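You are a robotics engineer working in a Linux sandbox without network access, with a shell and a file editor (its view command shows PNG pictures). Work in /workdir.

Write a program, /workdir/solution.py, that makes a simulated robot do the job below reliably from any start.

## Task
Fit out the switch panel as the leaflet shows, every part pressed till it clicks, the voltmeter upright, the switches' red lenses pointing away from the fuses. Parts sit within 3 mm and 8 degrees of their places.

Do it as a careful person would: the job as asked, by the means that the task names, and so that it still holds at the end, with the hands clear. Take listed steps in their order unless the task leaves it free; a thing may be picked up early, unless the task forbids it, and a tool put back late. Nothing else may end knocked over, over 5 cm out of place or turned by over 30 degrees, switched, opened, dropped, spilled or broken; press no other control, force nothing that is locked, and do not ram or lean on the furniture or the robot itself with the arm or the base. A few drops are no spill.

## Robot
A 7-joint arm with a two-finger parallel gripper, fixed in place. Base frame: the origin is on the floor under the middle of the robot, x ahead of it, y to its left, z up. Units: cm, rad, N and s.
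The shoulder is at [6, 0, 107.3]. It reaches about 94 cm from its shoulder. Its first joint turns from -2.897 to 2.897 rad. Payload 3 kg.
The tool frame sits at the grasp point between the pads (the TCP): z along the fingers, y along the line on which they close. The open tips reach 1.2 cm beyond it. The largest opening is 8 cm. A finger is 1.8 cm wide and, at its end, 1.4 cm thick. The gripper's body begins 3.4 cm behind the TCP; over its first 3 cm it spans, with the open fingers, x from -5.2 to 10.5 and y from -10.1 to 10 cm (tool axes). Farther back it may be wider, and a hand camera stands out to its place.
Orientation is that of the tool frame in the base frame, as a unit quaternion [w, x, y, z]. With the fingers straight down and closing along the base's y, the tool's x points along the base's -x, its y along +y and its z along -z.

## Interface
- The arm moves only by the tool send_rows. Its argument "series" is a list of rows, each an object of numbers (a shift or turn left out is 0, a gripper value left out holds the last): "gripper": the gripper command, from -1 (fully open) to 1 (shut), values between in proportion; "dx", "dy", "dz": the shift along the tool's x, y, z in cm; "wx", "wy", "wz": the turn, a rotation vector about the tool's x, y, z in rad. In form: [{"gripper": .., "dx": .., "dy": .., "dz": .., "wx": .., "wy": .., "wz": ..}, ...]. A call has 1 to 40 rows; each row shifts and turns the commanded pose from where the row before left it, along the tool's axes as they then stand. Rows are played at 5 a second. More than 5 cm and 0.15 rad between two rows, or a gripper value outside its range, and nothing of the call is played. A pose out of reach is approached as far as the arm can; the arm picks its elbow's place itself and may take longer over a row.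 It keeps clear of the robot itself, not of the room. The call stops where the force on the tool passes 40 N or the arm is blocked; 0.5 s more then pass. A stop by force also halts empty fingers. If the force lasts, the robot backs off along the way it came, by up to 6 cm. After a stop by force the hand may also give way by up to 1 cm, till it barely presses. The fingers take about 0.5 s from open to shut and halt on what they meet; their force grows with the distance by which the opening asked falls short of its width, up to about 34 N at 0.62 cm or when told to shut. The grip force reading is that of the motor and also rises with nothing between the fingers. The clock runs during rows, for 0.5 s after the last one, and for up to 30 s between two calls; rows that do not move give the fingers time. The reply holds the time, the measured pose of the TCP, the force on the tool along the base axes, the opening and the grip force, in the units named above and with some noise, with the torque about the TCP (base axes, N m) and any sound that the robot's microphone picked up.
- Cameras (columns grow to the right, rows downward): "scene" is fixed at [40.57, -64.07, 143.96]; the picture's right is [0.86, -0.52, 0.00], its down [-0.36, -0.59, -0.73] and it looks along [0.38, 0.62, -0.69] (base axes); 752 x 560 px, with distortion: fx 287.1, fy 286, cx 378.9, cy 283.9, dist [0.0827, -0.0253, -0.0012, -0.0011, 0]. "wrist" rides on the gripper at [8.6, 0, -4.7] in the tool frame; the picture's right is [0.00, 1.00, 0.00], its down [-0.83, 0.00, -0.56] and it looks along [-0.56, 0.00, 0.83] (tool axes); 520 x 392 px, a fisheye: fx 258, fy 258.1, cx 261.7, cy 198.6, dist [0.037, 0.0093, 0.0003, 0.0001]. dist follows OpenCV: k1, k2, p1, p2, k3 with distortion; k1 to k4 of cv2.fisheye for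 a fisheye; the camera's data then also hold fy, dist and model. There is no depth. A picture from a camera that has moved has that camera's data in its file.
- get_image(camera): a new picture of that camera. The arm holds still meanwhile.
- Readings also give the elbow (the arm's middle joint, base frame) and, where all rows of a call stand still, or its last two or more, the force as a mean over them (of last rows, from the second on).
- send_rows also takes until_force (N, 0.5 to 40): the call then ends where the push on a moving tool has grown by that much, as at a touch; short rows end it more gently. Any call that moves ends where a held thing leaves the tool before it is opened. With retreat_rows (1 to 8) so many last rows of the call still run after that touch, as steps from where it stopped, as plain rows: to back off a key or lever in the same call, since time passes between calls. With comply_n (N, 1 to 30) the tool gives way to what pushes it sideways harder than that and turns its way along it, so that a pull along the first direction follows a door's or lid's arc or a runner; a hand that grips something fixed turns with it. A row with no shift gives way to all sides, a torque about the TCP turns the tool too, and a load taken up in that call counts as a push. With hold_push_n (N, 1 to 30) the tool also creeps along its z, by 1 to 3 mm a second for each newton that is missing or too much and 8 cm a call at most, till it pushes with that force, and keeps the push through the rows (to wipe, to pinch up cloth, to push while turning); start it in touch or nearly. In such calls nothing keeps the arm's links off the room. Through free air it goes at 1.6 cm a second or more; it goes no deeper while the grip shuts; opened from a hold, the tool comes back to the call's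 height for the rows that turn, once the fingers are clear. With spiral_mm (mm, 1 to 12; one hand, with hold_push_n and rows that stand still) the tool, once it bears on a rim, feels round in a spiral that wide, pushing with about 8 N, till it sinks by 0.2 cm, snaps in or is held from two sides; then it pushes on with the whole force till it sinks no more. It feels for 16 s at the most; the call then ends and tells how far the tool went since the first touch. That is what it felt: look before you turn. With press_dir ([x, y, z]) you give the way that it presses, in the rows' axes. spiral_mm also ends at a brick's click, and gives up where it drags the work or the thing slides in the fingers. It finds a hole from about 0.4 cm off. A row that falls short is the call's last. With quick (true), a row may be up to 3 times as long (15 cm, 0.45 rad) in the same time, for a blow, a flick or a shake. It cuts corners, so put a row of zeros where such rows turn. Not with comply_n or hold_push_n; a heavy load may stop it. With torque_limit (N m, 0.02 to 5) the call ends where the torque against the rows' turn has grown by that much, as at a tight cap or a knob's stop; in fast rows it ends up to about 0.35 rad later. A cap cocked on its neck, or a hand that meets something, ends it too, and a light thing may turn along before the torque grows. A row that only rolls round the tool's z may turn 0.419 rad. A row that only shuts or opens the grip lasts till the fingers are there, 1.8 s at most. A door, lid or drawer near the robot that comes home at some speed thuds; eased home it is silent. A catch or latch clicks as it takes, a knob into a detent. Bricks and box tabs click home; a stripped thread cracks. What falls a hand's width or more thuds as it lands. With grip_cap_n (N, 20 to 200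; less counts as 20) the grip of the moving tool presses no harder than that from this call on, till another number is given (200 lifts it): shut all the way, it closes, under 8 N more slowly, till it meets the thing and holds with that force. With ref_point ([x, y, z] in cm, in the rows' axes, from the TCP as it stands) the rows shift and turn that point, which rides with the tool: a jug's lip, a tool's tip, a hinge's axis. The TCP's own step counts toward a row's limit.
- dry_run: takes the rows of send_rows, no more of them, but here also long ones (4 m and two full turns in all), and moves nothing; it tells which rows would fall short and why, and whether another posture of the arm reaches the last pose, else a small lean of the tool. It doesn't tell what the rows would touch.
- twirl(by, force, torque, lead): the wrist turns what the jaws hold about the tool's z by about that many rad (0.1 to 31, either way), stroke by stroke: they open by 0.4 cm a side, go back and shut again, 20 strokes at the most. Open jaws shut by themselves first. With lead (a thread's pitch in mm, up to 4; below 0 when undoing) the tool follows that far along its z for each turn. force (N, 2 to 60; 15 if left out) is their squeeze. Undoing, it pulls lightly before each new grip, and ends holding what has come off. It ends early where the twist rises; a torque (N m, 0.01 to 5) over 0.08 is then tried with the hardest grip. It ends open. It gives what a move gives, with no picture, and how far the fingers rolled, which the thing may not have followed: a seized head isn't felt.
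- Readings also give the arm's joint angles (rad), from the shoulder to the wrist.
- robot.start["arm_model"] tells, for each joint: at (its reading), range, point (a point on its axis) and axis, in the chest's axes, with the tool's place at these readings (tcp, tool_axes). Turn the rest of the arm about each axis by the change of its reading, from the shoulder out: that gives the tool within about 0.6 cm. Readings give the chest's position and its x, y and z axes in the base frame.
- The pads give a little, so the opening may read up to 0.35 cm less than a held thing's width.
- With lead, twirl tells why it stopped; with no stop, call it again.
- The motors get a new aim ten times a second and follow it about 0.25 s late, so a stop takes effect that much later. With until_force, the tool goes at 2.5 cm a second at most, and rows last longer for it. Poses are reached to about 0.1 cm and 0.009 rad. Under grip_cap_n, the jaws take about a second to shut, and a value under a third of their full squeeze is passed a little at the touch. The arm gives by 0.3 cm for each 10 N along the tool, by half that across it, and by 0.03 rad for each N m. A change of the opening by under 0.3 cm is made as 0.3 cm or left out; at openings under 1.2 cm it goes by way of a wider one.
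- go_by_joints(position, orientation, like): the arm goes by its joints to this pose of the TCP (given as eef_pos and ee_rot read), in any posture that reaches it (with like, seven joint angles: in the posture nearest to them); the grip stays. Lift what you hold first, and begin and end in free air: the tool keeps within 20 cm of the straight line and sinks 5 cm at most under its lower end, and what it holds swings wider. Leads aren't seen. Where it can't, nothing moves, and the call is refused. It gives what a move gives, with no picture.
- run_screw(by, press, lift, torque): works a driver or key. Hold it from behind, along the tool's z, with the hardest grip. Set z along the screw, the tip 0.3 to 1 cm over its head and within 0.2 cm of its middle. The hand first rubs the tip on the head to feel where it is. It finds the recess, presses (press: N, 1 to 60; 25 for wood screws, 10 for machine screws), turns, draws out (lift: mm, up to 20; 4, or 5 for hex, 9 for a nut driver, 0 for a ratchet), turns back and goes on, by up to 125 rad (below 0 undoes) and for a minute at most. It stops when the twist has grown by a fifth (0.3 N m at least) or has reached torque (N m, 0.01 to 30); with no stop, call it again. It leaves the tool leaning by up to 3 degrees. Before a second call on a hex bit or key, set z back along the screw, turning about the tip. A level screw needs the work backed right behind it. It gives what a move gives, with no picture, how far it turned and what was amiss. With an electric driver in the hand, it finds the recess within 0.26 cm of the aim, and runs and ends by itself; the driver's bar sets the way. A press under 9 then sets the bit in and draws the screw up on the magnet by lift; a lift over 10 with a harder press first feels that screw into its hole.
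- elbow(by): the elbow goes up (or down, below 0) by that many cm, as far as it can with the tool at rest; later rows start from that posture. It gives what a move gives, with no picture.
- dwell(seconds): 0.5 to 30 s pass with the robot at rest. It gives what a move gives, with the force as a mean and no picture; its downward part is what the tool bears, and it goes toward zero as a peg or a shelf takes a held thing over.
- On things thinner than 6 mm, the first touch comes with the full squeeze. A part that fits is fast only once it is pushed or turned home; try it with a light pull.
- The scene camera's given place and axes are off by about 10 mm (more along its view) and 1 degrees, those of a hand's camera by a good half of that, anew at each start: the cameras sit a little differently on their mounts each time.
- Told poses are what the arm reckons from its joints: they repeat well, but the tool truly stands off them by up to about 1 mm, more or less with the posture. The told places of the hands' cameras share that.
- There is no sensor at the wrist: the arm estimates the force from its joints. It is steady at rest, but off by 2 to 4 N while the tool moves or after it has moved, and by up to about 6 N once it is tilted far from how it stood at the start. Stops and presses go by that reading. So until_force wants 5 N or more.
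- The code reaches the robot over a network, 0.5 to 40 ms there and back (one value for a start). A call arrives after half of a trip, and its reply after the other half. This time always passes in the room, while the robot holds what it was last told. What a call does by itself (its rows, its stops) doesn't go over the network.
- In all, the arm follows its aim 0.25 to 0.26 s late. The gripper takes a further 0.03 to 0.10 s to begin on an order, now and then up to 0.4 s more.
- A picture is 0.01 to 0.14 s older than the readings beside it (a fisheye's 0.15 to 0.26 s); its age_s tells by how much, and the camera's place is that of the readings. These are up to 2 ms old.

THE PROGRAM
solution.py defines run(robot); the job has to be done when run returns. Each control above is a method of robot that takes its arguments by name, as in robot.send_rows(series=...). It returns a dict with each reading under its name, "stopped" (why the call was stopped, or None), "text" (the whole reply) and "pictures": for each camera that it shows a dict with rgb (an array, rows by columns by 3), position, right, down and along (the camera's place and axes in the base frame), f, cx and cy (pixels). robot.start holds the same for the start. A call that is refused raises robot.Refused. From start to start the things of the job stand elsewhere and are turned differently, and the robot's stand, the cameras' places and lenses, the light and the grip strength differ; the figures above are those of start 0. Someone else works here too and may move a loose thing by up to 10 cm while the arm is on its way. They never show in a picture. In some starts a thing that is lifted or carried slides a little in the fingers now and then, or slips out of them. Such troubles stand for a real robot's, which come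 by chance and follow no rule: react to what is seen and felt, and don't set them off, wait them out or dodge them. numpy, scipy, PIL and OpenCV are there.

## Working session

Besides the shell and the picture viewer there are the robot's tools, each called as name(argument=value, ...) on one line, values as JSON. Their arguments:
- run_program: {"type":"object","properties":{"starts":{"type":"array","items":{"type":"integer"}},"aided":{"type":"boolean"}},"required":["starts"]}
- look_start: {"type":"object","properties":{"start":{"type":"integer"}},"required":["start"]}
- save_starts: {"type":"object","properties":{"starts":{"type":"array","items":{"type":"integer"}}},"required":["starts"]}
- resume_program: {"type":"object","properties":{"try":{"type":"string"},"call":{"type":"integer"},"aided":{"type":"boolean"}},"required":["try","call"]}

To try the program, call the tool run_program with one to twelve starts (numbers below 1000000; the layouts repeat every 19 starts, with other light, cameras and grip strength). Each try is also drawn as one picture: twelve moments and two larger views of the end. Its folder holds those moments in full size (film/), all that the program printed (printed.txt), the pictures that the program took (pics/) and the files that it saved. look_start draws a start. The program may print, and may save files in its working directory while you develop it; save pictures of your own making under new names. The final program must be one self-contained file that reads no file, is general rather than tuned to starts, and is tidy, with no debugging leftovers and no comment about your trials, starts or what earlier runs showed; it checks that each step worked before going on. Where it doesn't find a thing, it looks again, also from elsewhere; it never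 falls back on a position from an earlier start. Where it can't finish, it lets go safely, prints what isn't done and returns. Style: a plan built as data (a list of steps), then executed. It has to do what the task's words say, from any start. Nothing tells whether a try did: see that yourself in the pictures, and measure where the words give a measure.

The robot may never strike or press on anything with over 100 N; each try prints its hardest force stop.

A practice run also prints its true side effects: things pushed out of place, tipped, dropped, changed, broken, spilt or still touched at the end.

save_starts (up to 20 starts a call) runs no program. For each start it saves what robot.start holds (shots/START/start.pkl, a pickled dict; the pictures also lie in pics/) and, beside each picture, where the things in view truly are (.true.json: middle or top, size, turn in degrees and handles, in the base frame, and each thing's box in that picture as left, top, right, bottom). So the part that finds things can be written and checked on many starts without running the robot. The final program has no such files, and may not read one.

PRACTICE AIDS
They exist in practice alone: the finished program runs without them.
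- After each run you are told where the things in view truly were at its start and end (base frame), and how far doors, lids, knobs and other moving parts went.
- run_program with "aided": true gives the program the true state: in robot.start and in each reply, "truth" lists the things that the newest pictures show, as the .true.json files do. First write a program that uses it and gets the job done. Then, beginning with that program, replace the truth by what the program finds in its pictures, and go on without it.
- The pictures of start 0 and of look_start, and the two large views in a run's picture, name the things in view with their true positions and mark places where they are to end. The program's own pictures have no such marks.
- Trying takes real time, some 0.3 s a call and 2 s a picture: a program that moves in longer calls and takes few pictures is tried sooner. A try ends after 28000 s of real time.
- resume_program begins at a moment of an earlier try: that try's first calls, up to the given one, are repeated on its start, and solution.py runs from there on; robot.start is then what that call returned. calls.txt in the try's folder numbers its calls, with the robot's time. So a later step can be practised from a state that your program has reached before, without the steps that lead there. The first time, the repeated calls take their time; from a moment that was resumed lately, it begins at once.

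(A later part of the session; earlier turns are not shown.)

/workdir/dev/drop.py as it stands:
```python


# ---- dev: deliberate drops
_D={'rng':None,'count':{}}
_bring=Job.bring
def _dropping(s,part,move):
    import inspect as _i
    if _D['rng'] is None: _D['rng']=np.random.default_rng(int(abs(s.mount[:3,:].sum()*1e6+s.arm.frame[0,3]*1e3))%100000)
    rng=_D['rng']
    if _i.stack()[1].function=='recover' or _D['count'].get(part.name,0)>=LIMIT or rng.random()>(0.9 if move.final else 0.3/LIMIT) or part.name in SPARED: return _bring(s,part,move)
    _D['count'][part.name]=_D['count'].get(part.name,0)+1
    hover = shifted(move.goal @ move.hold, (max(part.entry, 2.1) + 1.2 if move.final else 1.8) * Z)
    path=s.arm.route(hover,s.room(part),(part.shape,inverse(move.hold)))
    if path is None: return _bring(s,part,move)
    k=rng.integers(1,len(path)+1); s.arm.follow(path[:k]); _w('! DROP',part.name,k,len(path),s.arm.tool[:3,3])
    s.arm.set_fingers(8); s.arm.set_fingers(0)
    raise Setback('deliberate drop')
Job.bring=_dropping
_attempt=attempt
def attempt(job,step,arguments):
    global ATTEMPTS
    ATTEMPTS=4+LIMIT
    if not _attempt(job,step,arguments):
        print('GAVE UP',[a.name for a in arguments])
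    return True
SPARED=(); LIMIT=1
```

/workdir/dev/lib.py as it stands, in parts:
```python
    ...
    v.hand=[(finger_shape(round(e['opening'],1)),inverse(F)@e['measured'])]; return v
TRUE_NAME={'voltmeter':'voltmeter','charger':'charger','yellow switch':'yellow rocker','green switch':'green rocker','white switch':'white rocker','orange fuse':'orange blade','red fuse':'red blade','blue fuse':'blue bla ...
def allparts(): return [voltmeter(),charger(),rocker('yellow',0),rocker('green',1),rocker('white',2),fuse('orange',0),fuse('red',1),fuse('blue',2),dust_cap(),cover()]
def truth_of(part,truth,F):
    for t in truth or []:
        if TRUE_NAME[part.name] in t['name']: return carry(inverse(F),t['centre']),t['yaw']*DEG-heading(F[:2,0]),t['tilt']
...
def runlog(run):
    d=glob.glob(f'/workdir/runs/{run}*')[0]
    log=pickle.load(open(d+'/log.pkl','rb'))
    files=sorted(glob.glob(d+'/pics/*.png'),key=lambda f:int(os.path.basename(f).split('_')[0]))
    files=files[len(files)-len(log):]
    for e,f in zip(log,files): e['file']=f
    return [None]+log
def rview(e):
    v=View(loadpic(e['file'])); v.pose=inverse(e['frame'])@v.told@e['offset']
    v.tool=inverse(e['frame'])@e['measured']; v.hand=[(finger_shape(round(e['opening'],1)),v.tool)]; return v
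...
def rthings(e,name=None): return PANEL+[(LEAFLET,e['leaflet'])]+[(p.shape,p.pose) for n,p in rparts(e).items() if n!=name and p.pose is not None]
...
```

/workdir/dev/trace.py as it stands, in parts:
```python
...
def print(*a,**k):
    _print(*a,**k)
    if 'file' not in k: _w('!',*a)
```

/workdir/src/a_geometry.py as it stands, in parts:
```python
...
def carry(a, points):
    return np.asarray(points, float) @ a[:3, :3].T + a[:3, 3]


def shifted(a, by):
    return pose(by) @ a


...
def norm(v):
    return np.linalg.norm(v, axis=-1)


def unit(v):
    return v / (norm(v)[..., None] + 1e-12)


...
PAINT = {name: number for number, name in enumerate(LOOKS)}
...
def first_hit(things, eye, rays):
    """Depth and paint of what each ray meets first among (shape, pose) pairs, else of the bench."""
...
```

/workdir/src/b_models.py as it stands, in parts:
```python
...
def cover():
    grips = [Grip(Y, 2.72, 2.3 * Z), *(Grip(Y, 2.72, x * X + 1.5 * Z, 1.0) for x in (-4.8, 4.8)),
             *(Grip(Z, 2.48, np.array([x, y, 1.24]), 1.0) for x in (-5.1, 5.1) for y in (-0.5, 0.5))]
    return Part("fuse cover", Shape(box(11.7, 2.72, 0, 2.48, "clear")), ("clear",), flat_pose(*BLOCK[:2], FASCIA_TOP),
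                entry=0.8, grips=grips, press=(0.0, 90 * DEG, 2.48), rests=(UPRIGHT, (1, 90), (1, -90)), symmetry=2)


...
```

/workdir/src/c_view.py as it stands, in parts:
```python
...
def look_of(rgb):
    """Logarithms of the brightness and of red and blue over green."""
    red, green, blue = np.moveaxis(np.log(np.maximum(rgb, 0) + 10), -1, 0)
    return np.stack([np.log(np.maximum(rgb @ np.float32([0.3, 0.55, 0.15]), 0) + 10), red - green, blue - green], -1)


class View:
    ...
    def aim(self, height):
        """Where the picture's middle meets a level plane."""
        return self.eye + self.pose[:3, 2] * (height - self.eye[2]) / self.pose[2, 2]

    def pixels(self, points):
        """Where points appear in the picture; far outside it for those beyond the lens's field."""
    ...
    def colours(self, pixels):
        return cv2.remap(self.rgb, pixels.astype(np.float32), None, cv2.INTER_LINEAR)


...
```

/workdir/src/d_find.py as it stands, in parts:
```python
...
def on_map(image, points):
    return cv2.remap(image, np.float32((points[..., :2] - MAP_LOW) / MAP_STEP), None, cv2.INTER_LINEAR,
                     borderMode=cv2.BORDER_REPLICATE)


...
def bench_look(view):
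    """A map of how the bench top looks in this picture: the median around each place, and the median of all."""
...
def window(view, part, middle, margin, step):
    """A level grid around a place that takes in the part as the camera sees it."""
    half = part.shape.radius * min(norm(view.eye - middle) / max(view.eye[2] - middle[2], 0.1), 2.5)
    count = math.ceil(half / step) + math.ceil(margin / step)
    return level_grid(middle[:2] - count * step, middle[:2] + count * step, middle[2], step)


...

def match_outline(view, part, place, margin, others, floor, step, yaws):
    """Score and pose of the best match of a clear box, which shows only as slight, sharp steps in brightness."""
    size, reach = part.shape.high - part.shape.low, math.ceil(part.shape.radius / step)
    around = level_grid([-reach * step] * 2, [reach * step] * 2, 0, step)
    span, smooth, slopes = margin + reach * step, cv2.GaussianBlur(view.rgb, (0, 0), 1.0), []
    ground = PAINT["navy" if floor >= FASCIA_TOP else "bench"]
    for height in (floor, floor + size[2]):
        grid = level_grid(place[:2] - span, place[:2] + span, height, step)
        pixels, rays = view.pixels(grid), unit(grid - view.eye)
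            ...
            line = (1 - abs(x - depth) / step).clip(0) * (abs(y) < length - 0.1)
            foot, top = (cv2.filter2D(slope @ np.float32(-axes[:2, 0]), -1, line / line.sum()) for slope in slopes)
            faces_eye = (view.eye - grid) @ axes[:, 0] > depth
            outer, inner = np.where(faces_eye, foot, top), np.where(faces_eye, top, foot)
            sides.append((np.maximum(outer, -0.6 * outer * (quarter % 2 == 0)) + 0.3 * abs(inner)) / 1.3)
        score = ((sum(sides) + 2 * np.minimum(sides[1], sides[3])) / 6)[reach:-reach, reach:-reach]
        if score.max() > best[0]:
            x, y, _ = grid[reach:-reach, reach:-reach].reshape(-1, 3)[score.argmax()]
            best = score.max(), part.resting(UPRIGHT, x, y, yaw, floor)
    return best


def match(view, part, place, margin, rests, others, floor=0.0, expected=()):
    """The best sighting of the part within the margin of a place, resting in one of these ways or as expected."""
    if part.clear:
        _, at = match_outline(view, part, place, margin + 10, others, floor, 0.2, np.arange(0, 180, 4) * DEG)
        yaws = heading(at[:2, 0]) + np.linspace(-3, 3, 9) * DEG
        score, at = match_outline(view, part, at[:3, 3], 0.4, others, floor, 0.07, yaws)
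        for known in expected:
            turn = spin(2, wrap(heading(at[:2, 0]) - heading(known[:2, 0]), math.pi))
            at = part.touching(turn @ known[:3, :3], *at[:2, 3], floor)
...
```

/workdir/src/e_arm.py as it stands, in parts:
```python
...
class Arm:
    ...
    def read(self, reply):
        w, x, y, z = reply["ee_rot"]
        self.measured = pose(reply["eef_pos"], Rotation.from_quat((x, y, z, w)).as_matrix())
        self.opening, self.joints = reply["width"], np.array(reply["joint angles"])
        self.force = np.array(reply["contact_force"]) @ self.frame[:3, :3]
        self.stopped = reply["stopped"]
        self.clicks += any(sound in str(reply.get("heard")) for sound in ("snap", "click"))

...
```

View /tmp/m.png

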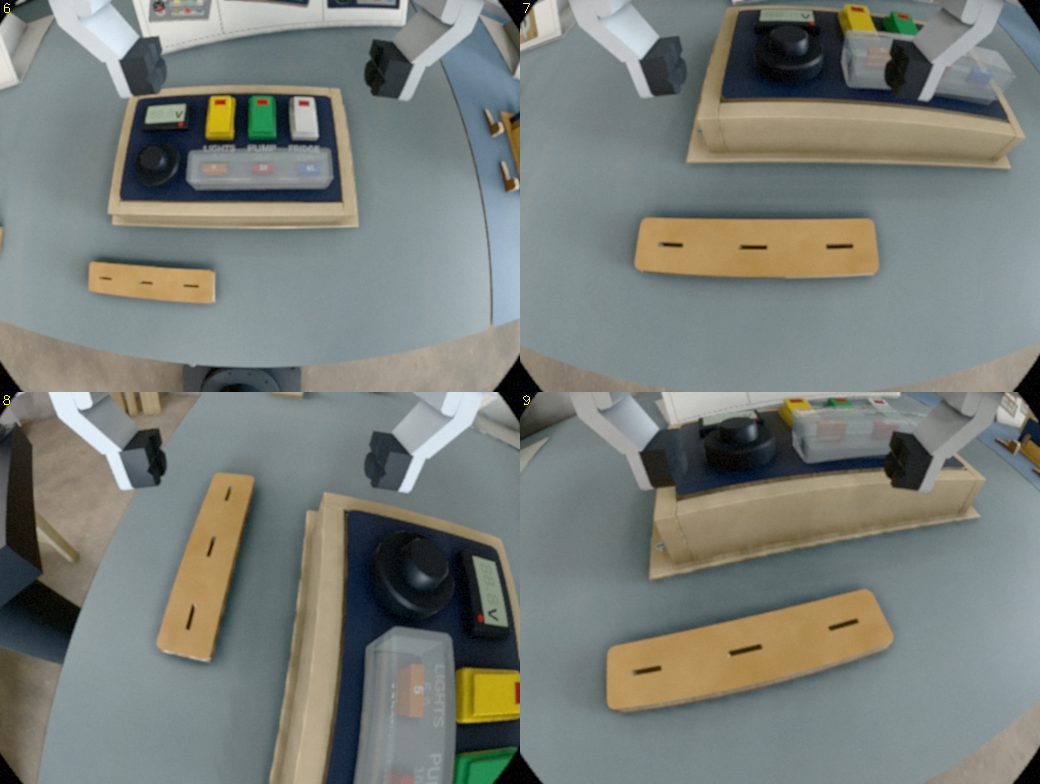

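```bash
cd /workdir; export OMP_NUM_THREADS=1 OPENBLAS_NUM_THREADS=1; cat > dev/coverdata.py <<'P'
exec(open('/workdir/dev/lib.py').read())
def data():
    out=[]
    for r in sorted(glob.glob('/workdir/runs/03[89]_*')+glob.glob('/workdir/runs/04[14]_*')):
        L=runlog(os.path.basename(r)); n=0
        for k in range(1,len(L)):
            e=dict(L[k]); p=cover()
            if '044' not in r and k<13:
                if k<7: continue
                e.update(frame=L[13]['frame'],offset=L[13]['offset'],leaflet=L[13]['leaflet'],poses=L[13]['poses'])
            if e['held']: continue
            t=truth_of(p,e['truth'],e['frame']); v=rview(e); aim=v.aim(1.2)
            if '044' in r:
                if 6<=k<=24: out.append(('false',r[-11:],k,e,np.array([-7,-9.6,1.2]),None))
            elif t is not None and abs(t[0][2]-1.3)<0.2 and norm(aim-t[0])<(12 if k<13 else 5) and n<5:
                n+=1; out.append(('far' if norm(v.eye-t[0])>22 else 'near',r[-11:],k,e,t[0],t))
    return out
P
cat > /tmp/a.py <<'P'
exec(open('/workdir/dev/coverdata.py').read())
src=open('/workdir/src/d_find.py').read(); i=src.index('def match_outline'); j=src.index('def match(')
exec(src[i:j].replace("            best = score.max(), part","            global SIDES; SIDES=np.array([s[reach:-reach, reach:-reach].ravel()[score.argmax()] for s in sides])\n            best = score.max(), part"))
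def one(d):
    kind,r,k,e,place,t=d; p=cover(); v=rview(e)
    s=match(v,p,place,-6,p.rests,rthings(e,'fuse cover')); return kind,r,k,s.support,SIDES,norm(carry(s.pose,p.shape.middle)-place)
import multiprocessing as mp
cv2.setNumThreads(1)
with mp.Pool(2) as Q: R=Q.map(one,data())
for kind in ('near','far','false'):
    print(kind); print('; '.join('%.2f e%.1f,%.1f l%.1f,%.1f%s'%(r[3],*sorted(r[4][::2]),*sorted(r[4][1::2]),' d%.1f'%r[5] if r[5]>0.5 and kind!='false' else '') for r in sorted((r for r in R if r[0]==kind),key=lambda r:r[3])))
e=runlog('044')[8]; v=rview(e); 
for k in (6,7,8):
  e=runlog('044')[k]; v=rview(e); p=cover(); at=shifted(p.seat,(0,0.1,0.4)); g=window(v,p,carry(at,p.shape.middle),0,0.15); rays=unit(g-v.eye)
  m=np.isfinite(first_hit([(p.shape,at)],v.eye,rays)[0])&(first_hit(rthings(e,p.name)+v.hand,v.eye,rays)[1]==PAINT['navy'])
  print(np.percentile((look_of(v.colours(v.pixels(g)))-on_map(bench_look(v)[0],g))[m],[16,50,84],axis=0).T.round(2).tolist())
P
python /tmp/a.py
```

```text
near
0.66 e0.5,1.0 l0.6,0.6 d0.6; 0.69 e0.2,0.8 l0.8,0.9 d0.8; 0.72 e0.1,1.0 l0.8,1.0; 0.73 e0.1,1.0 l0.8,1.0; 0.76 e0.1,1.0 l0.9,0.9; 0.76 e0.8,1.0 l0.6,0.8; 0.81 e0.3,0.9 l0.9,1.0; 0.81 e0.5,1.1 l0.8,0.8; 0.82 e0.6,1.0 l0.8,0.8; 0.84 e0.3,1.0 l0.9,1.0; 0.85 e0.7,1.0 l0.8,1.0; 0.90 e0.9,1.0 l0.9,0.9; 0.92 e0.8,0.8 l0.9,1.1; 0.93 e0.7,1.2 l0.8,1.2; 0.96 e0.9,0.9 l1.0,1.0; 1.00 e0.7,1.2 l1.0,1.1; 1.06 e0.6,1.3 l1.1,1.2; 1.09 e1.1,1.1 l1.1,1.1; 1.10 e0.9,1.2 l1.1,1.2; 1.11 e0.7,1.4 l1.1,1.2; 1.11 e1.2,1.2 l1.0,1.2; 1.12 e1.2,1.3 l1.0,1.2; 1.12 e1.0,1.1 l1.1,1.2; 1.22 e1.0,1.2 l1.3,1.3
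far
0.51 e0.9,0.9 l0.2,0.6; 0.52 e0.9,0.9 l0.2,0.7; 0.74 e0.4,0.7 l0.8,0.9; 0.80 e0.7,0.7 l0.9,0.9; 0.84 e0.5,0.8 l0.9,1.0; 0.86 e0.8,1.0 l0.8,0.9; 0.87 e0.2,0.9 l1.0,1.0; 0.88 e1.0,1.0 l0.8,1.0; 0.92 e0.9,1.0 l0.9,0.9; 0.94 e1.0,1.0 l0.9,0.9; 0.97 e0.8,1.0 l1.0,1.0; 0.99 e0.2,1.2 l1.1,1.2; 1.14 e0.9,1.1 l1.2,1.2; 1.17 e1.1,1.2 l1.2,1.2; 1.27 e1.2,1.3 l1.3,1.3; 1.27 e1.2,1.3 l1.3,1.3; 1.30 e1.3,1.3 l1.3,1.3; 1.32 e1.2,1.4 l1.3,1.3; 1.32 e1.2,1.4 l1.3,1.3
false
0.33 e0.2,0.3 l0.3,0.7; 0.34 e0.2,0.3 l0.2,0.8; 0.34 e0.1,0.4 l0.2,0.9; 0.35 e0.3,0.3 l0.3,0.8; 0.35 e0.3,0.3 l0.2,0.8; 0.37 e0.1,0.4 l0.4,0.5; 0.37 e0.1,0.3 l0.5,0.5; 0.38 e0.2,0.4 l0.4,0.4; 0.38 e0.3,0.3 l0.3,0.8; 0.39 e0.3,0.5 l0.3,0.8; 0.39 e0.2,0.4 l0.3,0.9; 0.40 e0.4,0.4 l0.4,0.4; 0.61 e0.1,0.3 l0.8,0.9; 0.63 e0.2,0.3 l0.8,0.8; 0.65 e0.1,0.3 l0.9,0.9; 0.65 e0.2,0.2 l0.9,0.9; 0.65 e0.1,0.5 l0.8,0.9; 0.68 e0.2,0.3 l0.9,0.9; 0.72 e0.4,0.6 l0.8,0.9
[[-0.17, 0.02, 0.07], [0.04, 0.05, 0.06], [-0.01, -0.0, 0.01]]
[[-0.17, 0.02, 0.11], [0.03, 0.05, 0.08], [-0.04, -0.01, 0.02]]
[[-2.4, -2.4, 0.04], [0.04, 0.12, 0.12], [-0.01, -0.01, 0.0]]
```

```bash
cd /workdir && ls && wc -l src/*.py && ls runs | tail -20 && cat dev/build.sh dev/builddrop.sh
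```

```text
dev
pics
runs
shots
solution.py
src
start0
  204 src/a_geometry.py
  162 src/b_models.py
  184 src/c_view.py
  274 src/d_find.py
  260 src/e_arm.py
  194 src/f_plan.py
  393 src/g_job.py
 1671 total
038_start16
038_start8
039_start0
039_start10
039_start11
039_start12
039_start13
039_start14
039_start2
039_start4
039_start5
039_start9
040_start13
041_start0
041_start13
041_start2
041_start4
042_start5
043_start5
044_start5
cd /workdir; cat src/[a-z]_*.py dev/trace.py > solution.py; python -c "import solution"
cd /workdir; cat src/[a-z]_*.py dev/trace.py dev/drop.py > solution.py; python -c "import solution"
```

```bash
cd /workdir && cat src/a_geometry.py src/b_models.py src/c_view.py
```

```text
"""Fit out the switch panel as its leaflet shows.

Lengths are in cm, angles in rad, forces in N; a pose is a 4 x 4 matrix. Once the panel is found, all
work is done in the bench frame: its origin lies on the bench top under the middle of the fascia, x runs
to the right along the panel, y away from its front edge and z up.
"""
import functools
import itertools
import math
from dataclasses import dataclass, replace

import cv2
import numpy as np
from scipy.ndimage import gaussian_filter1d
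from scipy.optimize import least_squares
from scipy.spatial.transform import Rotation

DEG = math.pi / 180
X, Y, Z = np.eye(3)


# ---------------------------------------------------------------- poses

def spin(axis, angle):
    """Rotation matrices about a coordinate axis (0, 1 or 2), for one angle or an array of them."""
    angle = np.asarray(angle, float)
    i, j = (axis + 1) % 3, (axis + 2) % 3
    out = np.zeros(angle.shape + (3, 3))
    out[..., axis, axis] = 1
    out[..., i, i] = out[..., j, j] = np.cos(angle)
    out[..., j, i] = np.sin(angle)
    out[..., i, j] = -np.sin(angle)
    return out


def pose(position=(0, 0, 0), rotation=None):
    out = np.eye(4)
    out[:3, 3] = position
    if rotation is not None:
        out[:3, :3] = rotation
    return out


def flat_pose(x, y, z=0.0, yaw=0.0):
    return pose((x, y, z), spin(2, yaw))


def small_pose(six):
    return pose(six[:3], cv2.Rodrigues(np.array(six[3:6], float))[0])


def inverse(a):
    return pose(-a[:3, :3].T @ a[:3, 3], a[:3, :3].T)


def carry(a, points):
    return np.asarray(points, float) @ a[:3, :3].T + a[:3, 3]


def shifted(a, by):
    return pose(by) @ a


def turned_about(a, point, rotation):
    return pose(point, rotation) @ pose(-np.asarray(point)) @ a


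def turn_between(a, b):
    """The rotation vector from pose a to pose b, in the axes of a."""
    return Rotation.from_matrix(a[:3, :3].T @ b[:3, :3]).as_rotvec()


def norm(v):
    return np.linalg.norm(v, axis=-1)


def unit(v):
    return v / (norm(v)[..., None] + 1e-12)


def heading(v):
    return math.atan2(v[1], v[0])


def wrap(angle, period=2 * math.pi):
    return (angle + period / 2) % period - period / 2


def tool_axes(yaw, lean=0.0, roll=0.0):
    """Fingers down and closing across the heading yaw, leaning toward it; the camera trails behind."""
    return spin(2, yaw) @ spin(0, roll) @ spin(1, math.pi - lean)


def attitude(tool):
    """The yaw, lean and roll of a tool pose."""
    yaw, roll = heading(tool[:3, 1]) - math.pi / 2, math.asin(tool[2, 1])
    ahead, _, up = tool[:3, 2] @ spin(2, yaw) @ spin(0, roll)
    return yaw, math.atan2(ahead, -up), roll


# ---------------------------------------------------------------- shapes

# How each paint looks against the bench top around it: the logarithms of its brightness and of its red and
# blue over its green, then how much each of them varies.
LOOKS = {
    "bench": (-0.05, 0.00, 0.00, 0.22, 0.035, 0.035),
    "hand": (0.00, 0.00, 0.00, 1.00, 0.200, 0.200),
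    "wood": (0.25, 0.27, -0.37, 0.35, 0.080, 0.170),
    "navy": (-0.95, 0.04, 0.33, 0.35, 0.130, 0.180),
    "grey": (0.08, 0.09, 0.00, 0.28, 0.040, 0.035),
    "black": (-1.30, 0.15, -0.05, 0.40, 0.130, 0.150),
    "white": (0.52, 0.14, -0.05, 0.25, 0.045, 0.040),
    "yellow": (0.33, 0.32, -1.85, 0.28, 0.070, 0.450),
    "green": (-0.22, -1.22, -0.73, 0.27, 0.320, 0.160),
    "orange": (0.12, 0.59, -1.45, 0.22, 0.070, 0.350),
    "red": (-0.43, 1.45, -0.25, 0.25, 0.450, 0.200),
    "blue": (-0.33, -0.87, 0.60, 0.22, 0.270, 0.090),
    "metal": (0.00, 0.10, -0.06, 0.30, 0.080, 0.080),
    "display": (0.33, 0.01, -0.18, 0.20, 0.040, 0.040),
    "port": (-0.45, -0.15, 0.27, 0.40, 0.220, 0.180),
    "clear": (0.05, 0.01, 0.00, 0.10, 0.030, 0.030),
}
MEAN_LOOK, LOOK_SPREAD = np.hsplit(np.float32(list(LOOKS.values())), 2)
PAINT = {name: number for number, name in enumerate(LOOKS)}


def prism(outline, low, high, paint, axis=2):
    """A convex outline drawn out along a coordinate axis: (one ring of corners, the other, paint)."""
    rings = [np.roll(np.c_[outline, np.full(len(outline), end)], axis + 1, axis=1) for end in (low, high)]
    return rings[0], rings[1], paint


def box(width, depth, low, high, paint, x=0.0, y=0.0):
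    corners = np.array([(-1, -1), (1, -1), (1, 1), (-1, 1)]) * (width / 2, depth / 2) + (x, y)
    return prism(corners, low, high, paint)


def drum(diameter, low, high, paint, x=0.0, y=0.0):
    angles = np.arange(24) * math.pi / 12
    return prism(np.c_[np.cos(angles), np.sin(angles)] * diameter / 2 + (x, y), low, high, paint)


def moved(solid, by):
    return carry(by, solid[0]), carry(by, solid[1]), solid[2]


class Shape:
    """A union of painted convex prisms, with points along their edges for matching to a picture."""

    def __init__(self, *solids, spacing=0.3):
        self.solids = solids
        self.paints = np.array([PAINT[paint] for _, _, paint in solids])
        self.corners = np.concatenate([np.r_[low, high] for low, high, _ in solids])
        self.low, self.high = self.corners.min(0), self.corners.max(0)
        self.middle = (self.low + self.high) / 2
        self.radius = norm(self.corners - self.middle).max()
        normals, offsets, points, tangents = [], [], [], []
        for low, high, _ in solids:
            along = unit(high[0] - low[0])
            faces = np.r_[unit(np.cross(np.roll(low, -1, 0) - low, along)), [along, along]]
            anchors = np.r_[low, [low[0], high[0]]]
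            faces *= np.sign(((anchors - np.r_[low, high].mean(0)) * faces).sum(1))[:, None]
            normals.append(faces)
            offsets.append((faces * anchors).sum(1))
            ends = [(high, np.roll(high, -1, 0))]
            if norm(high[0] - low[0]) > 0.05:
                ends += [(low, np.roll(low, -1, 0)), (low, high)]
            for a, b in (edge for pair in ends for edge in zip(*pair)):
                count = max(1, int(norm(b - a) / spacing) - 1)
                points.append(a + np.outer(np.arange(1, count + 1) / (count + 1), b - a))
                tangents.append(np.tile(unit(b - a), (count, 1)))
        bounds = np.cumsum([0, *map(len, normals)])
        self.faces = list(map(slice, bounds, bounds[1:]))
        self.normals, self.offsets = np.float32(np.concatenate(normals)), np.float32(np.concatenate(offsets))
        self.points, self.tangents = np.concatenate(points), np.concatenate(tangents)

    def cast(self, eye, rays):
        """Depth and paint of what each ray meets first; the depth is infinite where it meets nothing."""
        slope = self.normals @ np.float32(rays.T)
        slope[slope == 0] = 1e-9
        depth = np.float32(self.offsets - self.normals @ eye)[:, None] / slope
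        front, back = np.where(slope < 0, depth, -np.inf), np.where(slope > 0, depth, np.inf)
        enter = np.array([front[faces].max(0) for faces in self.faces])
        leave = np.array([back[faces].min(0) for faces in self.faces])
        enter[(enter > leave) | (enter < 0)] = np.inf
        return enter.min(0), self.paints[enter.argmin(0)]

    def gap(self, points):
        """How far each point lies outside the shape at least; negative inside."""
        outside = self.normals @ np.float32(points.T) - self.offsets[:, None]
        return np.min([outside[faces].max(0) for faces in self.faces], 0).astype(float)


def first_hit(things, eye, rays):
    """Depth and paint of what each ray meets first among (shape, pose) pairs, else of the bench."""
    size, rays = rays.shape[:-1], rays.reshape(-1, 3)
    depth, paint = np.full(len(rays), np.inf), np.full(len(rays), PAINT["bench"])
    for shape, at in things:
        near = np.flatnonzero(norm(np.cross(rays, carry(at, shape.middle) - eye)) < shape.radius)
        if len(near):
            hit, colour = shape.cast(carry(inverse(at), eye), rays[near] @ at[:3, :3])
            first = hit < depth[near]
            depth[near[first]], paint[near[first]] = hit[first], colour[first]
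    return depth.reshape(size), paint.reshape(size)


# ---------------------------------------------------------------- the kit

BENCH_HEIGHT, BENCH_FRONT, BENCH_SEAM = 74.0, -21.8, 33.4
FASCIA = (21.0, 11.5)
FASCIA_TOP, BLOCK_TOP = 4.3, 5.1
BLOCK = (3.2, -3.4, 11.2, 2.2)
COLUMNS = (-0.8, 3.2, 7.2)
METER_HOLE, CHARGER_HOLE, ROCKER_ROW = (-6.4, 2.7), (-6.4, -2.5), 2.4

CRADLE = Shape(box(23.5, 14.0, 0, 4.05, "wood"), box(26.8, 15.0, 0, 0.3, "wood"),
               box(*FASCIA, 4.05, FASCIA_TOP - 0.002, "wood"))
FACE = Shape(box(FASCIA[0] + 0.08, FASCIA[1] + 0.08, FASCIA_TOP - 0.002, FASCIA_TOP - 0.001, "navy"),
             box(4.58, 2.7, FASCIA_TOP - 0.001, FASCIA_TOP, "wood", *METER_HOLE),
             drum(2.92, FASCIA_TOP - 0.001, FASCIA_TOP, "wood", *CHARGER_HOLE),
             *(box(2.19, 3.8, FASCIA_TOP - 0.001, FASCIA_TOP, "wood", x, ROCKER_ROW) for x in COLUMNS),
             box(*BLOCK[2:], FASCIA_TOP, BLOCK_TOP, "grey", *BLOCK[:2]), spacing=0.45)
LEAFLET = Shape(prism([(0, 0), (15, 26.5), (19.5, 0)], -21, 21, "white", axis=0), spacing=2.0)
RACK = Shape(box(14.0, 3.1, 0, 1.2, "wood", -8.6, -13.5))

# Space that the hand keeps out of: the neighbouring work places, the extraction pipe and the wall.
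KEEP_OUT = (box(16, 4.8, 0, 3.2, "hand", -41, -11), box(2.4, 6.6, 0, 10.2, "hand", -35.5, -13.3),
            drum(3.8, 0, 5.3, "hand", -42), box(16, 18, 0, 6, "hand", -54, 2),
            prism([(12, 0), (27, 26.5), (32, 0)], -82, -39, "hand", axis=0),
            box(6, 15, 0, 2.5, "hand", 41.5, 3), box(20, 21, 0, 10.5, "hand", 53, 3), box(20, 24, 0, 27, "hand", 62, 27),
            drum(13, 20, 70, "hand", 32.3, 33), box(16.5, 17, 27, 32.5, "hand", 32.3, 33), box(9, 6, 28, 31, "hand", 32.3, 23),
            box(80, 2, 0, 40, "hand", 0, 41))


@dataclass(eq=False)
class Grip:
    """Two opposite faces of a part that the pads can take."""
    across: np.ndarray
    width: float
    centre: np.ndarray      # where the tool's centre is best put
    flaw: float = 0.0
    rough: bool = False     # the part may turn as the fingers close


def round_grips(width, height, flaw=0.0):
    return [Grip(spin(2, angle * DEG) @ X, width, height * Z, flaw) for angle in range(0, 180, 15)]


@dataclass(eq=False)
class Part:
    """A part of the kit. Its frame has the origin under its middle, and z up when it is fitted."""
    name: str
    shape: Shape
    marks: tuple            # the paints that tell it from the other parts
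    seat: np.ndarray        # its pose in the panel
    entry: float            # how far above its seat it meets the rim that guides it
    grips: list
    press: tuple            # to press it home: the fingers' opening, the hand's heading, the fingertips' height
    rests: tuple            # the ways it can lie, as (axis, degrees) from upright; the usual ones first
    usual: int = 1
    symmetry: int = 1       # how many turns about z look and fit alike
    slant: float = 0.0      # how far the hand may lean while it fits the part
    short: float = 0.0      # how far above its seat the hand has to let go of it
    pose: np.ndarray = None
    clicked: bool = False
    jammed: bool = False

    def touching(self, rotation, x, y, floor=0.0):
        """Its pose when it touches a floor, turned that way and with its middle over x, y."""
        middle, lowest = rotation @ self.shape.middle, (self.shape.corners @ rotation[2]).min()
        return pose((x - middle[0], y - middle[1], floor - lowest), rotation)

    def resting(self, rest, x=0.0, y=0.0, yaw=0.0, floor=0.0):
        return self.touching(spin(2, yaw) @ spin(rest[0], rest[1] * DEG), x, y, floor)

    def alike(self, at):
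        return [at @ flat_pose(0, 0, 0, 2 * math.pi * turn / self.symmetry) for turn in range(self.symmetry)]

    def lowest(self, at):
        return carry(at, self.shape.corners)[:, 2].min()

    def rolled(self, angle):
        """Its pose if it lies where it is, but rolled about its x axis."""
        return self.touching(self.pose[:3, :3] @ spin(0, angle), *self.middle[:2], self.lowest(self.pose))

    @property
    def clear(self):
        return "clear" in self.marks

    @property
    def middle(self):
        return carry(self.pose, self.shape.middle)

    @property
    def stands_in_seat(self):
        return any(norm((at - self.seat)[:2, 3]) < 0.3 and at[2, 3] < self.seat[2, 3] + self.entry - 0.4
                   and norm(turn_between(at, self.seat)) < 0.15 for at in self.alike(self.pose))


UPRIGHT, UPSIDE_DOWN = (0, 0), (0, 180)


def voltmeter():
    shape = Shape(box(4.48, 2.58, 0, 2.0, "black"), box(4.88, 2.96, 2.0, 2.78, "black"),
                  box(4.0, 1.9, 2.78, 2.79, "display", y=0.21), box(0.28, 0.28, 2.78, 2.79, "red", 1.82, -1.1))
    return Part("voltmeter", shape, ("display",), flat_pose(*METER_HOLE, FASCIA_TOP - 2.0), entry=2.0,
                grips=[Grip(X, 4.88, 2.4 * Z), Grip(Y, 2.96, 2.4 * Z, 0.3), Grip(Z, 2.78, 1.4 * Z, 0.5)], press=(4.0, 90 * DEG, 2.78),
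                rests=(UPRIGHT, (0, 82.4), (0, -82.4), (1, 83), (1, -83), UPSIDE_DOWN))


def charger():
    shape = Shape(drum(2.86, 0, 2.45, "grey"), drum(3.68, 2.45, 3.41, "grey"),
                  *(box(1.38, 0.62, 3.41, 3.42, "port", y=y) for y in (-0.5, 0.5)))
    return Part("charger", shape, ("port", "grey"), flat_pose(*CHARGER_HOLE, FASCIA_TOP - 2.5), entry=2.5,
                grips=round_grips(3.68, 2.9) + [Grip(Z, 3.41, 1.7 * Z, 0.5)], press=(1.6, 90 * DEG, 3.41),
                rests=(UPRIGHT, (0, 79.8), (1, 79.8), UPSIDE_DOWN), symmetry=2)


def rocker(colour, column):
    shape = Shape(box(2.08, 3.68, 0.04, 2.45, "black"), box(2.36, 4.34, 2.45, 3.22, colour),
                  prism([(-1.78, 3.22), (1.78, 3.22), (1.78, 3.75), (-1.78, 3.48)], -0.9, 0.9, colour, axis=0),
                  prism([(0, 3.22), (1.78, 3.22), (1.78, 3.98), (0, 3.59)], -0.9, 0.9, colour, axis=0),
                  prism([(0.95, 3.7), (1.55, 3.7), (1.55, 3.96), (0.95, 3.83)], -0.55, 0.55, "red", axis=0))
    return Part(f"{colour} switch", shape, (colour,), flat_pose(COLUMNS[column], ROCKER_ROW, FASCIA_TOP - 2.4), entry=2.4,
                grips=[Grip(Y, 4.34, 2.7 * Z), Grip(X, 2.36, 2.7 * Z, 1.0), Grip(Z, 3.7, 1.9 * Z, 1.0)], press=(3.8, 0, 3.22),
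                rests=((1, 85.1), (1, -85.1), UPRIGHT, (0, 80.3), (0, -80.3), (0, 171)), usual=3)


def fuse(colour, column):
    shape = Shape(box(1.8, 0.46, 0.66, 1.7, colour), box(1.88, 0.54, 1.7, 1.92, colour),
                  *(box(0.53, 0.07, 0, 0.66, "metal", x) for x in (-0.46, 0.46)), spacing=0.2)
    return Part(f"{colour} fuse", shape, (colour,), flat_pose(COLUMNS[column], BLOCK[1], BLOCK_TOP - 0.68), entry=0.68,
                grips=[Grip(X, 1.82, 1.85 * Z), Grip(Y, 0.5, 1.3 * Z), Grip(Z, 1.92, 0.96 * Z, 0.7, rough=True)], press=(2.2, 0, 1.0),
                rests=((0, 87.3), (1, 87.3), UPSIDE_DOWN), symmetry=2, slant=43 * DEG, short=0.4)


def dust_cap():
    shape = Shape(drum(4.42, 0, 1.1, "black"), drum(2.1, 1.1, 2.1, "black"))
    return Part("dust cap", shape, ("black",), flat_pose(*CHARGER_HOLE, FASCIA_TOP + 0.08), entry=0.85,
                grips=round_grips(2.1, 2.55) + round_grips(4.42, 0.55, 1.0), press=(0.0, 90 * DEG, 2.1),
                rests=(UPRIGHT, (0, 90), UPSIDE_DOWN, (0, 143.5)), symmetry=24)


def cover():
    grips = [Grip(Y, 2.72, 2.3 * Z), *(Grip(Y, 2.72, x * X + 1.5 * Z, 1.0) for x in (-4.8, 4.8)),
             *(Grip(Z, 2.48, np.array([x, y, 1.24]), 1.0) for x in (-5.1, 5.1) for y in (-0.5, 0.5))]
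    return Part("fuse cover", Shape(box(11.7, 2.72, 0, 2.48, "clear")), ("clear",), flat_pose(*BLOCK[:2], FASCIA_TOP),
                entry=0.8, grips=grips, press=(0.0, 90 * DEG, 2.48), rests=(UPRIGHT, (1, 90), (1, -90)), symmetry=2)


# ---------------------------------------------------------------- the hand

FINGERTIP = 1.2


@functools.cache
def finger_shape(opening):
    outlines = ([(0, 1.2), (1.4, 1.2), (1.4, -0.6), (0, -0.6)], [(0.2, -0.6), (1.4, -0.6), (3.0, -3.4), (0.2, -3.4)])
    return Shape(*(prism((np.array(outline) + (opening / 2, 0)) * (side, 1), -half, half, "hand", axis=0)
                   for outline, half in zip(outlines, (0.9, 1.05)) for side in (-1, 1)), spacing=0.6)


HAND_BODY = Shape(prism([(-3.4, -2), (-3.4, 2), (-6, 3.2), (-10, 3.2), (-10, -3.2), (-6, -3.2)], -10.2, 10.2, "hand", 1),
                  prism([(-4.5, -5.2), (-4.5, 0), (-10, 0), (-10, -5.2)], -4, 4, "hand", 1),
                  prism([(-4.5, 7), (-4.5, 8.9), (-6, 10.5), (-9, 10.5), (-12, 3), (-7, 3)], -2.2, 2.2, "hand", 1),
                  drum(10.5, -30, -10, "hand"), spacing=1.5)


# ---------------------------------------------------------------- pictures

def look_of(rgb):
    """Logarithms of the brightness and of red and blue over green."""
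    red, green, blue = np.moveaxis(np.log(np.maximum(rgb, 0) + 10), -1, 0)
    return np.stack([np.log(np.maximum(rgb @ np.float32([0.3, 0.55, 0.15]), 0) + 10), red - green, blue - green], -1)


class View:
    """A picture with its lens, the pose that it was taken from and the things that may hide a part in it."""

    def __init__(self, picture):
        axes = Rotation.from_matrix(np.array([picture[key] for key in ("right", "down", "along")]).T)
        self.told = self.pose = pose(picture["position"], axes.as_matrix())
        self.rgb = np.asarray(picture["rgb"], np.float32)
        self.light = (self.rgb / 255) ** 2.2
        self.focal = np.array([picture["f"], picture.get("fy", picture["f"])])
        self.centre = np.array([picture["cx"], picture["cy"]]) - 0.5
        self.dist = np.r_[picture.get("dist", []), np.zeros(5)]
        self.fisheye = picture.get("model") == "fisheye"
        self.hand, self.bench = [], None

    @property
    def eye(self):
        return self.pose[:3, 3]

    def aim(self, height):
        """Where the picture's middle meets a level plane."""
        return self.eye + self.pose[:3, 2] * (height - self.eye[2]) / self.pose[2, 2]

    def pixels(self, points):
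        """Where points appear in the picture; far outside it for those beyond the lens's field."""
        local = (points - self.eye) @ self.pose[:3, :3]
        side, k = local[..., :2], self.dist
        angle = np.arctan2(norm(side), local[..., 2])
        if self.fisheye:
            flat = unit(side) * (angle * np.polyval([k[3], k[2], k[1], k[0], 1], angle ** 2))[..., None]
        else:
            slope = np.tan(np.minimum(angle, 1.1))
            flat = unit(side) * (slope * np.polyval([k[4], k[1], k[0], 1], slope ** 2))[..., None]
        return np.where((angle < 1.05)[..., None], self.centre + self.focal * flat, -99.0)

    def covers(self, pixels):
        return ((pixels > 2) & (pixels < np.array(self.rgb.shape[1::-1]) - 3)).all(-1)

    def colours(self, pixels):
        return cv2.remap(self.rgb, pixels.astype(np.float32), None, cv2.INTER_LINEAR)


def level_grid(low, high, height, step):
    """Points of a level plane as a picture: x along the columns, y along the rows."""
    x, y = np.meshgrid(np.arange(low[0], high[0] + step / 2, step), np.arange(low[1], high[1] + step / 2, step))
    return np.stack([x, y, np.full_like(x, height)], -1)


def find_panel(view, low, high, height, step, yaws):
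    """The best match of the dark fascia in its wooden rim, from -1 to 1, and the bench frame that it gives."""
    grid = level_grid(low, high, height + FASCIA_TOP, step)
    pixels = view.pixels(grid)
    light = np.log(view.colours(pixels) + 10)
    warmth, brightness = light[..., 0] - light[..., 2], light.mean(-1)
    reach = math.ceil(15 / step)
    around = level_grid([-reach * step] * 2, [reach * step] * 2, 0, step)
    best = -1, None
    for yaw in yaws:
        x, y, _ = np.moveaxis(around @ spin(2, yaw), -1, 0)
        outside = np.maximum(abs(x) - FASCIA[0] / 2, abs(y) - FASCIA[1] / 2)
        rim = outside > 0
        block = (abs(x - BLOCK[0]) < BLOCK[2] / 2) & (abs(y - BLOCK[1]) < BLOCK[3] / 2)
        holes = (abs(y - 2.5) < 1.6) & (abs(x) < 8.5)
        mask = (outside < 1.2).astype(np.float32)
        score = 0
        for image, pattern in ((warmth, rim + 0.25 * block + 0.3 * holes), (brightness, rim + 0.8 * block)):
            area = mask.sum()
            pattern = (pattern - (pattern * mask).sum() / area) * mask
            mean, square = (cv2.filter2D(image ** power, -1, mask / area) for power in (1, 2))
            spread = np.sqrt(np.maximum(square - mean ** 2, 0) + 0.01)
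            score = score + cv2.filter2D(image, -1, pattern / math.sqrt((pattern ** 2).sum() * area)) / spread / 2
        score[~view.covers(pixels)] = -1
        at = np.unravel_index(score.argmax(), score.shape)
        if score[at] > best[0]:
            best = score[at], flat_pose(*grid[at][:2], height, yaw)
    return best


# ---------------------------------------------------------------- fitting edges

EDGE_WEIGHTS = np.array([0.6, 1.0, 1.0])


def find_edges(view, shape, at, others, reach):
    """For the shape's points on visible borders between two paints, the nearest such border in the picture.

    Gives those points, the pixels found, the directions across the borders and whether each was found.
    """
    points, tangents = carry(at, shape.points), shape.tangents @ at[:3, :3].T
    rays, distance = unit(points - view.eye), norm(points - view.eye)
    aside = unit(np.cross(rays, tangents)) * 1.2 / view.focal[0]
    depth, paint = first_hit([(shape, at), *others, *view.hand], view.eye,
                             np.array([rays - aside, rays + aside, rays + aside / 50]))
    pixels = view.pixels(points)
    seen = ((paint[0] != paint[1]) & (depth[2] > distance - 0.08) & (paint != PAINT["hand"]).all(0)
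            & (abs((rays * tangents).sum(1)) < 0.95) & view.covers(pixels))
    if not seen.any():
        return np.zeros((0, 3)), np.zeros((0, 2)), np.zeros((0, 2)), np.zeros(0, bool)
    pixels = pixels[seen]
    along = unit(view.pixels(points[seen] + 0.02 * tangents[seen]) - pixels)
    across = along[:, ::-1] * (-1, 1)
    expected = (MEAN_LOOK[paint[1, seen]] - MEAN_LOOK[paint[0, seen]]) * EDGE_WEIGHTS
    offsets = np.arange(-reach - 2, reach + 2.1, 0.25)
    line = pixels[:, None] + offsets[:, None] * across[:, None]
    light = sum(cv2.remap(view.light, np.float32(line + step * along[:, None]), None, cv2.INTER_CUBIC)
                for step in (-1.3, 0, 1.3)).clip(0) / 3
    slope = norm(gaussian_filter1d(light, 2.5, axis=1, order=1))
    look = gaussian_filter1d(look_of(255 * light ** (1 / 2.2)), 2.0, axis=1) * EDGE_WEIGHTS
    step = look[:, 16:] - look[:, :-16]
    agreement = (step * unit(expected)[:, None]).sum(-1)
    strength = np.minimum(agreement / norm(expected)[:, None], 1) * (agreement > 0.45 * norm(step))
    before, slope, after, offsets = slope[:, 7:-9], slope[:, 8:-8], slope[:, 9:-7], offsets[8:-8]
    merit = (strength > 0.15) * (slope >= before) * (slope >= after) * np.sqrt(strength.clip(0) * slope)
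    best = np.arange(len(pixels)), (merit * np.exp(-0.5 * (offsets / reach) ** 2)).argmax(1)
    peak = 0.125 * (before - after)[best] / np.minimum((before - 2 * slope + after)[best], -1e-9)
    return shape.points[seen], pixels + (offsets[best[1]] + peak.clip(-0.2, 0.2))[:, None] * across, across, merit[best] > 0


def fit_edges(views, shape, others, arrange, spreads, reaches, start=0.0):
    """Fit a few numbers to the edges in pictures; arrange(numbers) sets the views and gives the shape's pose.

    spreads tells how far from 0 each number may be. Gives the numbers and the share of the edges that agree.
    """
    numbers, share = start + np.zeros(len(spreads)), 0.0
    for reach in reaches:
        at = arrange(numbers)
        edges = [find_edges(view, shape, at, others, reach) for view in views]
        found = np.concatenate([edge[3] for edge in edges])
        if found.sum() < 8:
            return numbers, 0.0

        def misses(trial):
            placed = arrange(trial)
            return np.concatenate([((view.pixels(carry(placed, points)) - pixels) * across).sum(1)
                                   for view, (points, pixels, across, _) in zip(views, edges)])[found]

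        miss = misses(numbers)
        slopes = np.array([misses(numbers + 1e-4 * step) - miss for step in np.eye(len(numbers))]).T / 1e-4
        change, stiffness = np.zeros(len(numbers)), (2.0 / np.asarray(spreads)) ** 2
        for scale in np.array([1, 0.6, 0.4, 0.3, 0.25]) * reach:
            weighted = slopes.T / (1 + ((miss + slopes @ change) / scale) ** 2)
            change = -np.linalg.solve(weighted @ slopes + np.diag(stiffness), weighted @ miss + stiffness * numbers)
        numbers = numbers + change
        share = (abs(misses(numbers)) < 1.2).sum() / len(found)
    return numbers, share


def calibrate(close, wide, frame):
    """The bench frame and the hand camera's offset from its told place that fit all views of the empty panel.

    The close views see the whole panel from different sides. Also gives how well the worst of them agrees.
    """
    views, rim, corners = close + wide, [(CRADLE, np.eye(4))], FACE.solids[0][1]
    hands = [[(shape, inverse(view.pose) @ at) for shape, at in view.hand] for view in views]
    matches = [find_panel(view, (-22, -20), (22, 20), 0, 0.25, np.arange(-6, 7, 2) * DEG)[1] for view in close]
    targets = np.array([view.pixels(carry(at, corners)) for view, at in zip(close, matches)])
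    spreads = np.array([1.5, 1.5, 2.0, 0.03, 0.03, 0.03, 5, 5, 2, 0.2])

    def arrange(numbers):
        for view, hand in zip(views, hands):
            view.pose = inverse(frame @ flat_pose(*numbers[6:])) @ view.told @ small_pose(numbers)
            view.hand = [(shape, view.pose @ at) for shape, at in hand]
        return np.eye(4)

    def misses(numbers):
        arrange(numbers)
        return np.r_[(np.array([view.pixels(corners) for view in close]) - targets).ravel(), 15 * numbers / spreads]

    numbers = least_squares(misses, 0 * spreads, x_scale=spreads).x
    numbers, _ = fit_edges(views, FACE, rim, arrange, spreads, (14, 14, 11, 8, 6, 4, 3, 2), numbers)
    if abs(numbers[8]) < 0.4:
        spreads[8] = 0.002
    numbers, _ = fit_edges(views, FACE, rim, arrange, spreads, (4, 3, 2, 2), numbers)
    shares = [fit_edges([view], FACE, rim, lambda _: np.eye(4), [1], [2])[1] for view in close]
    return frame @ flat_pose(*numbers[6:]), small_pose(numbers), min(shares)
```

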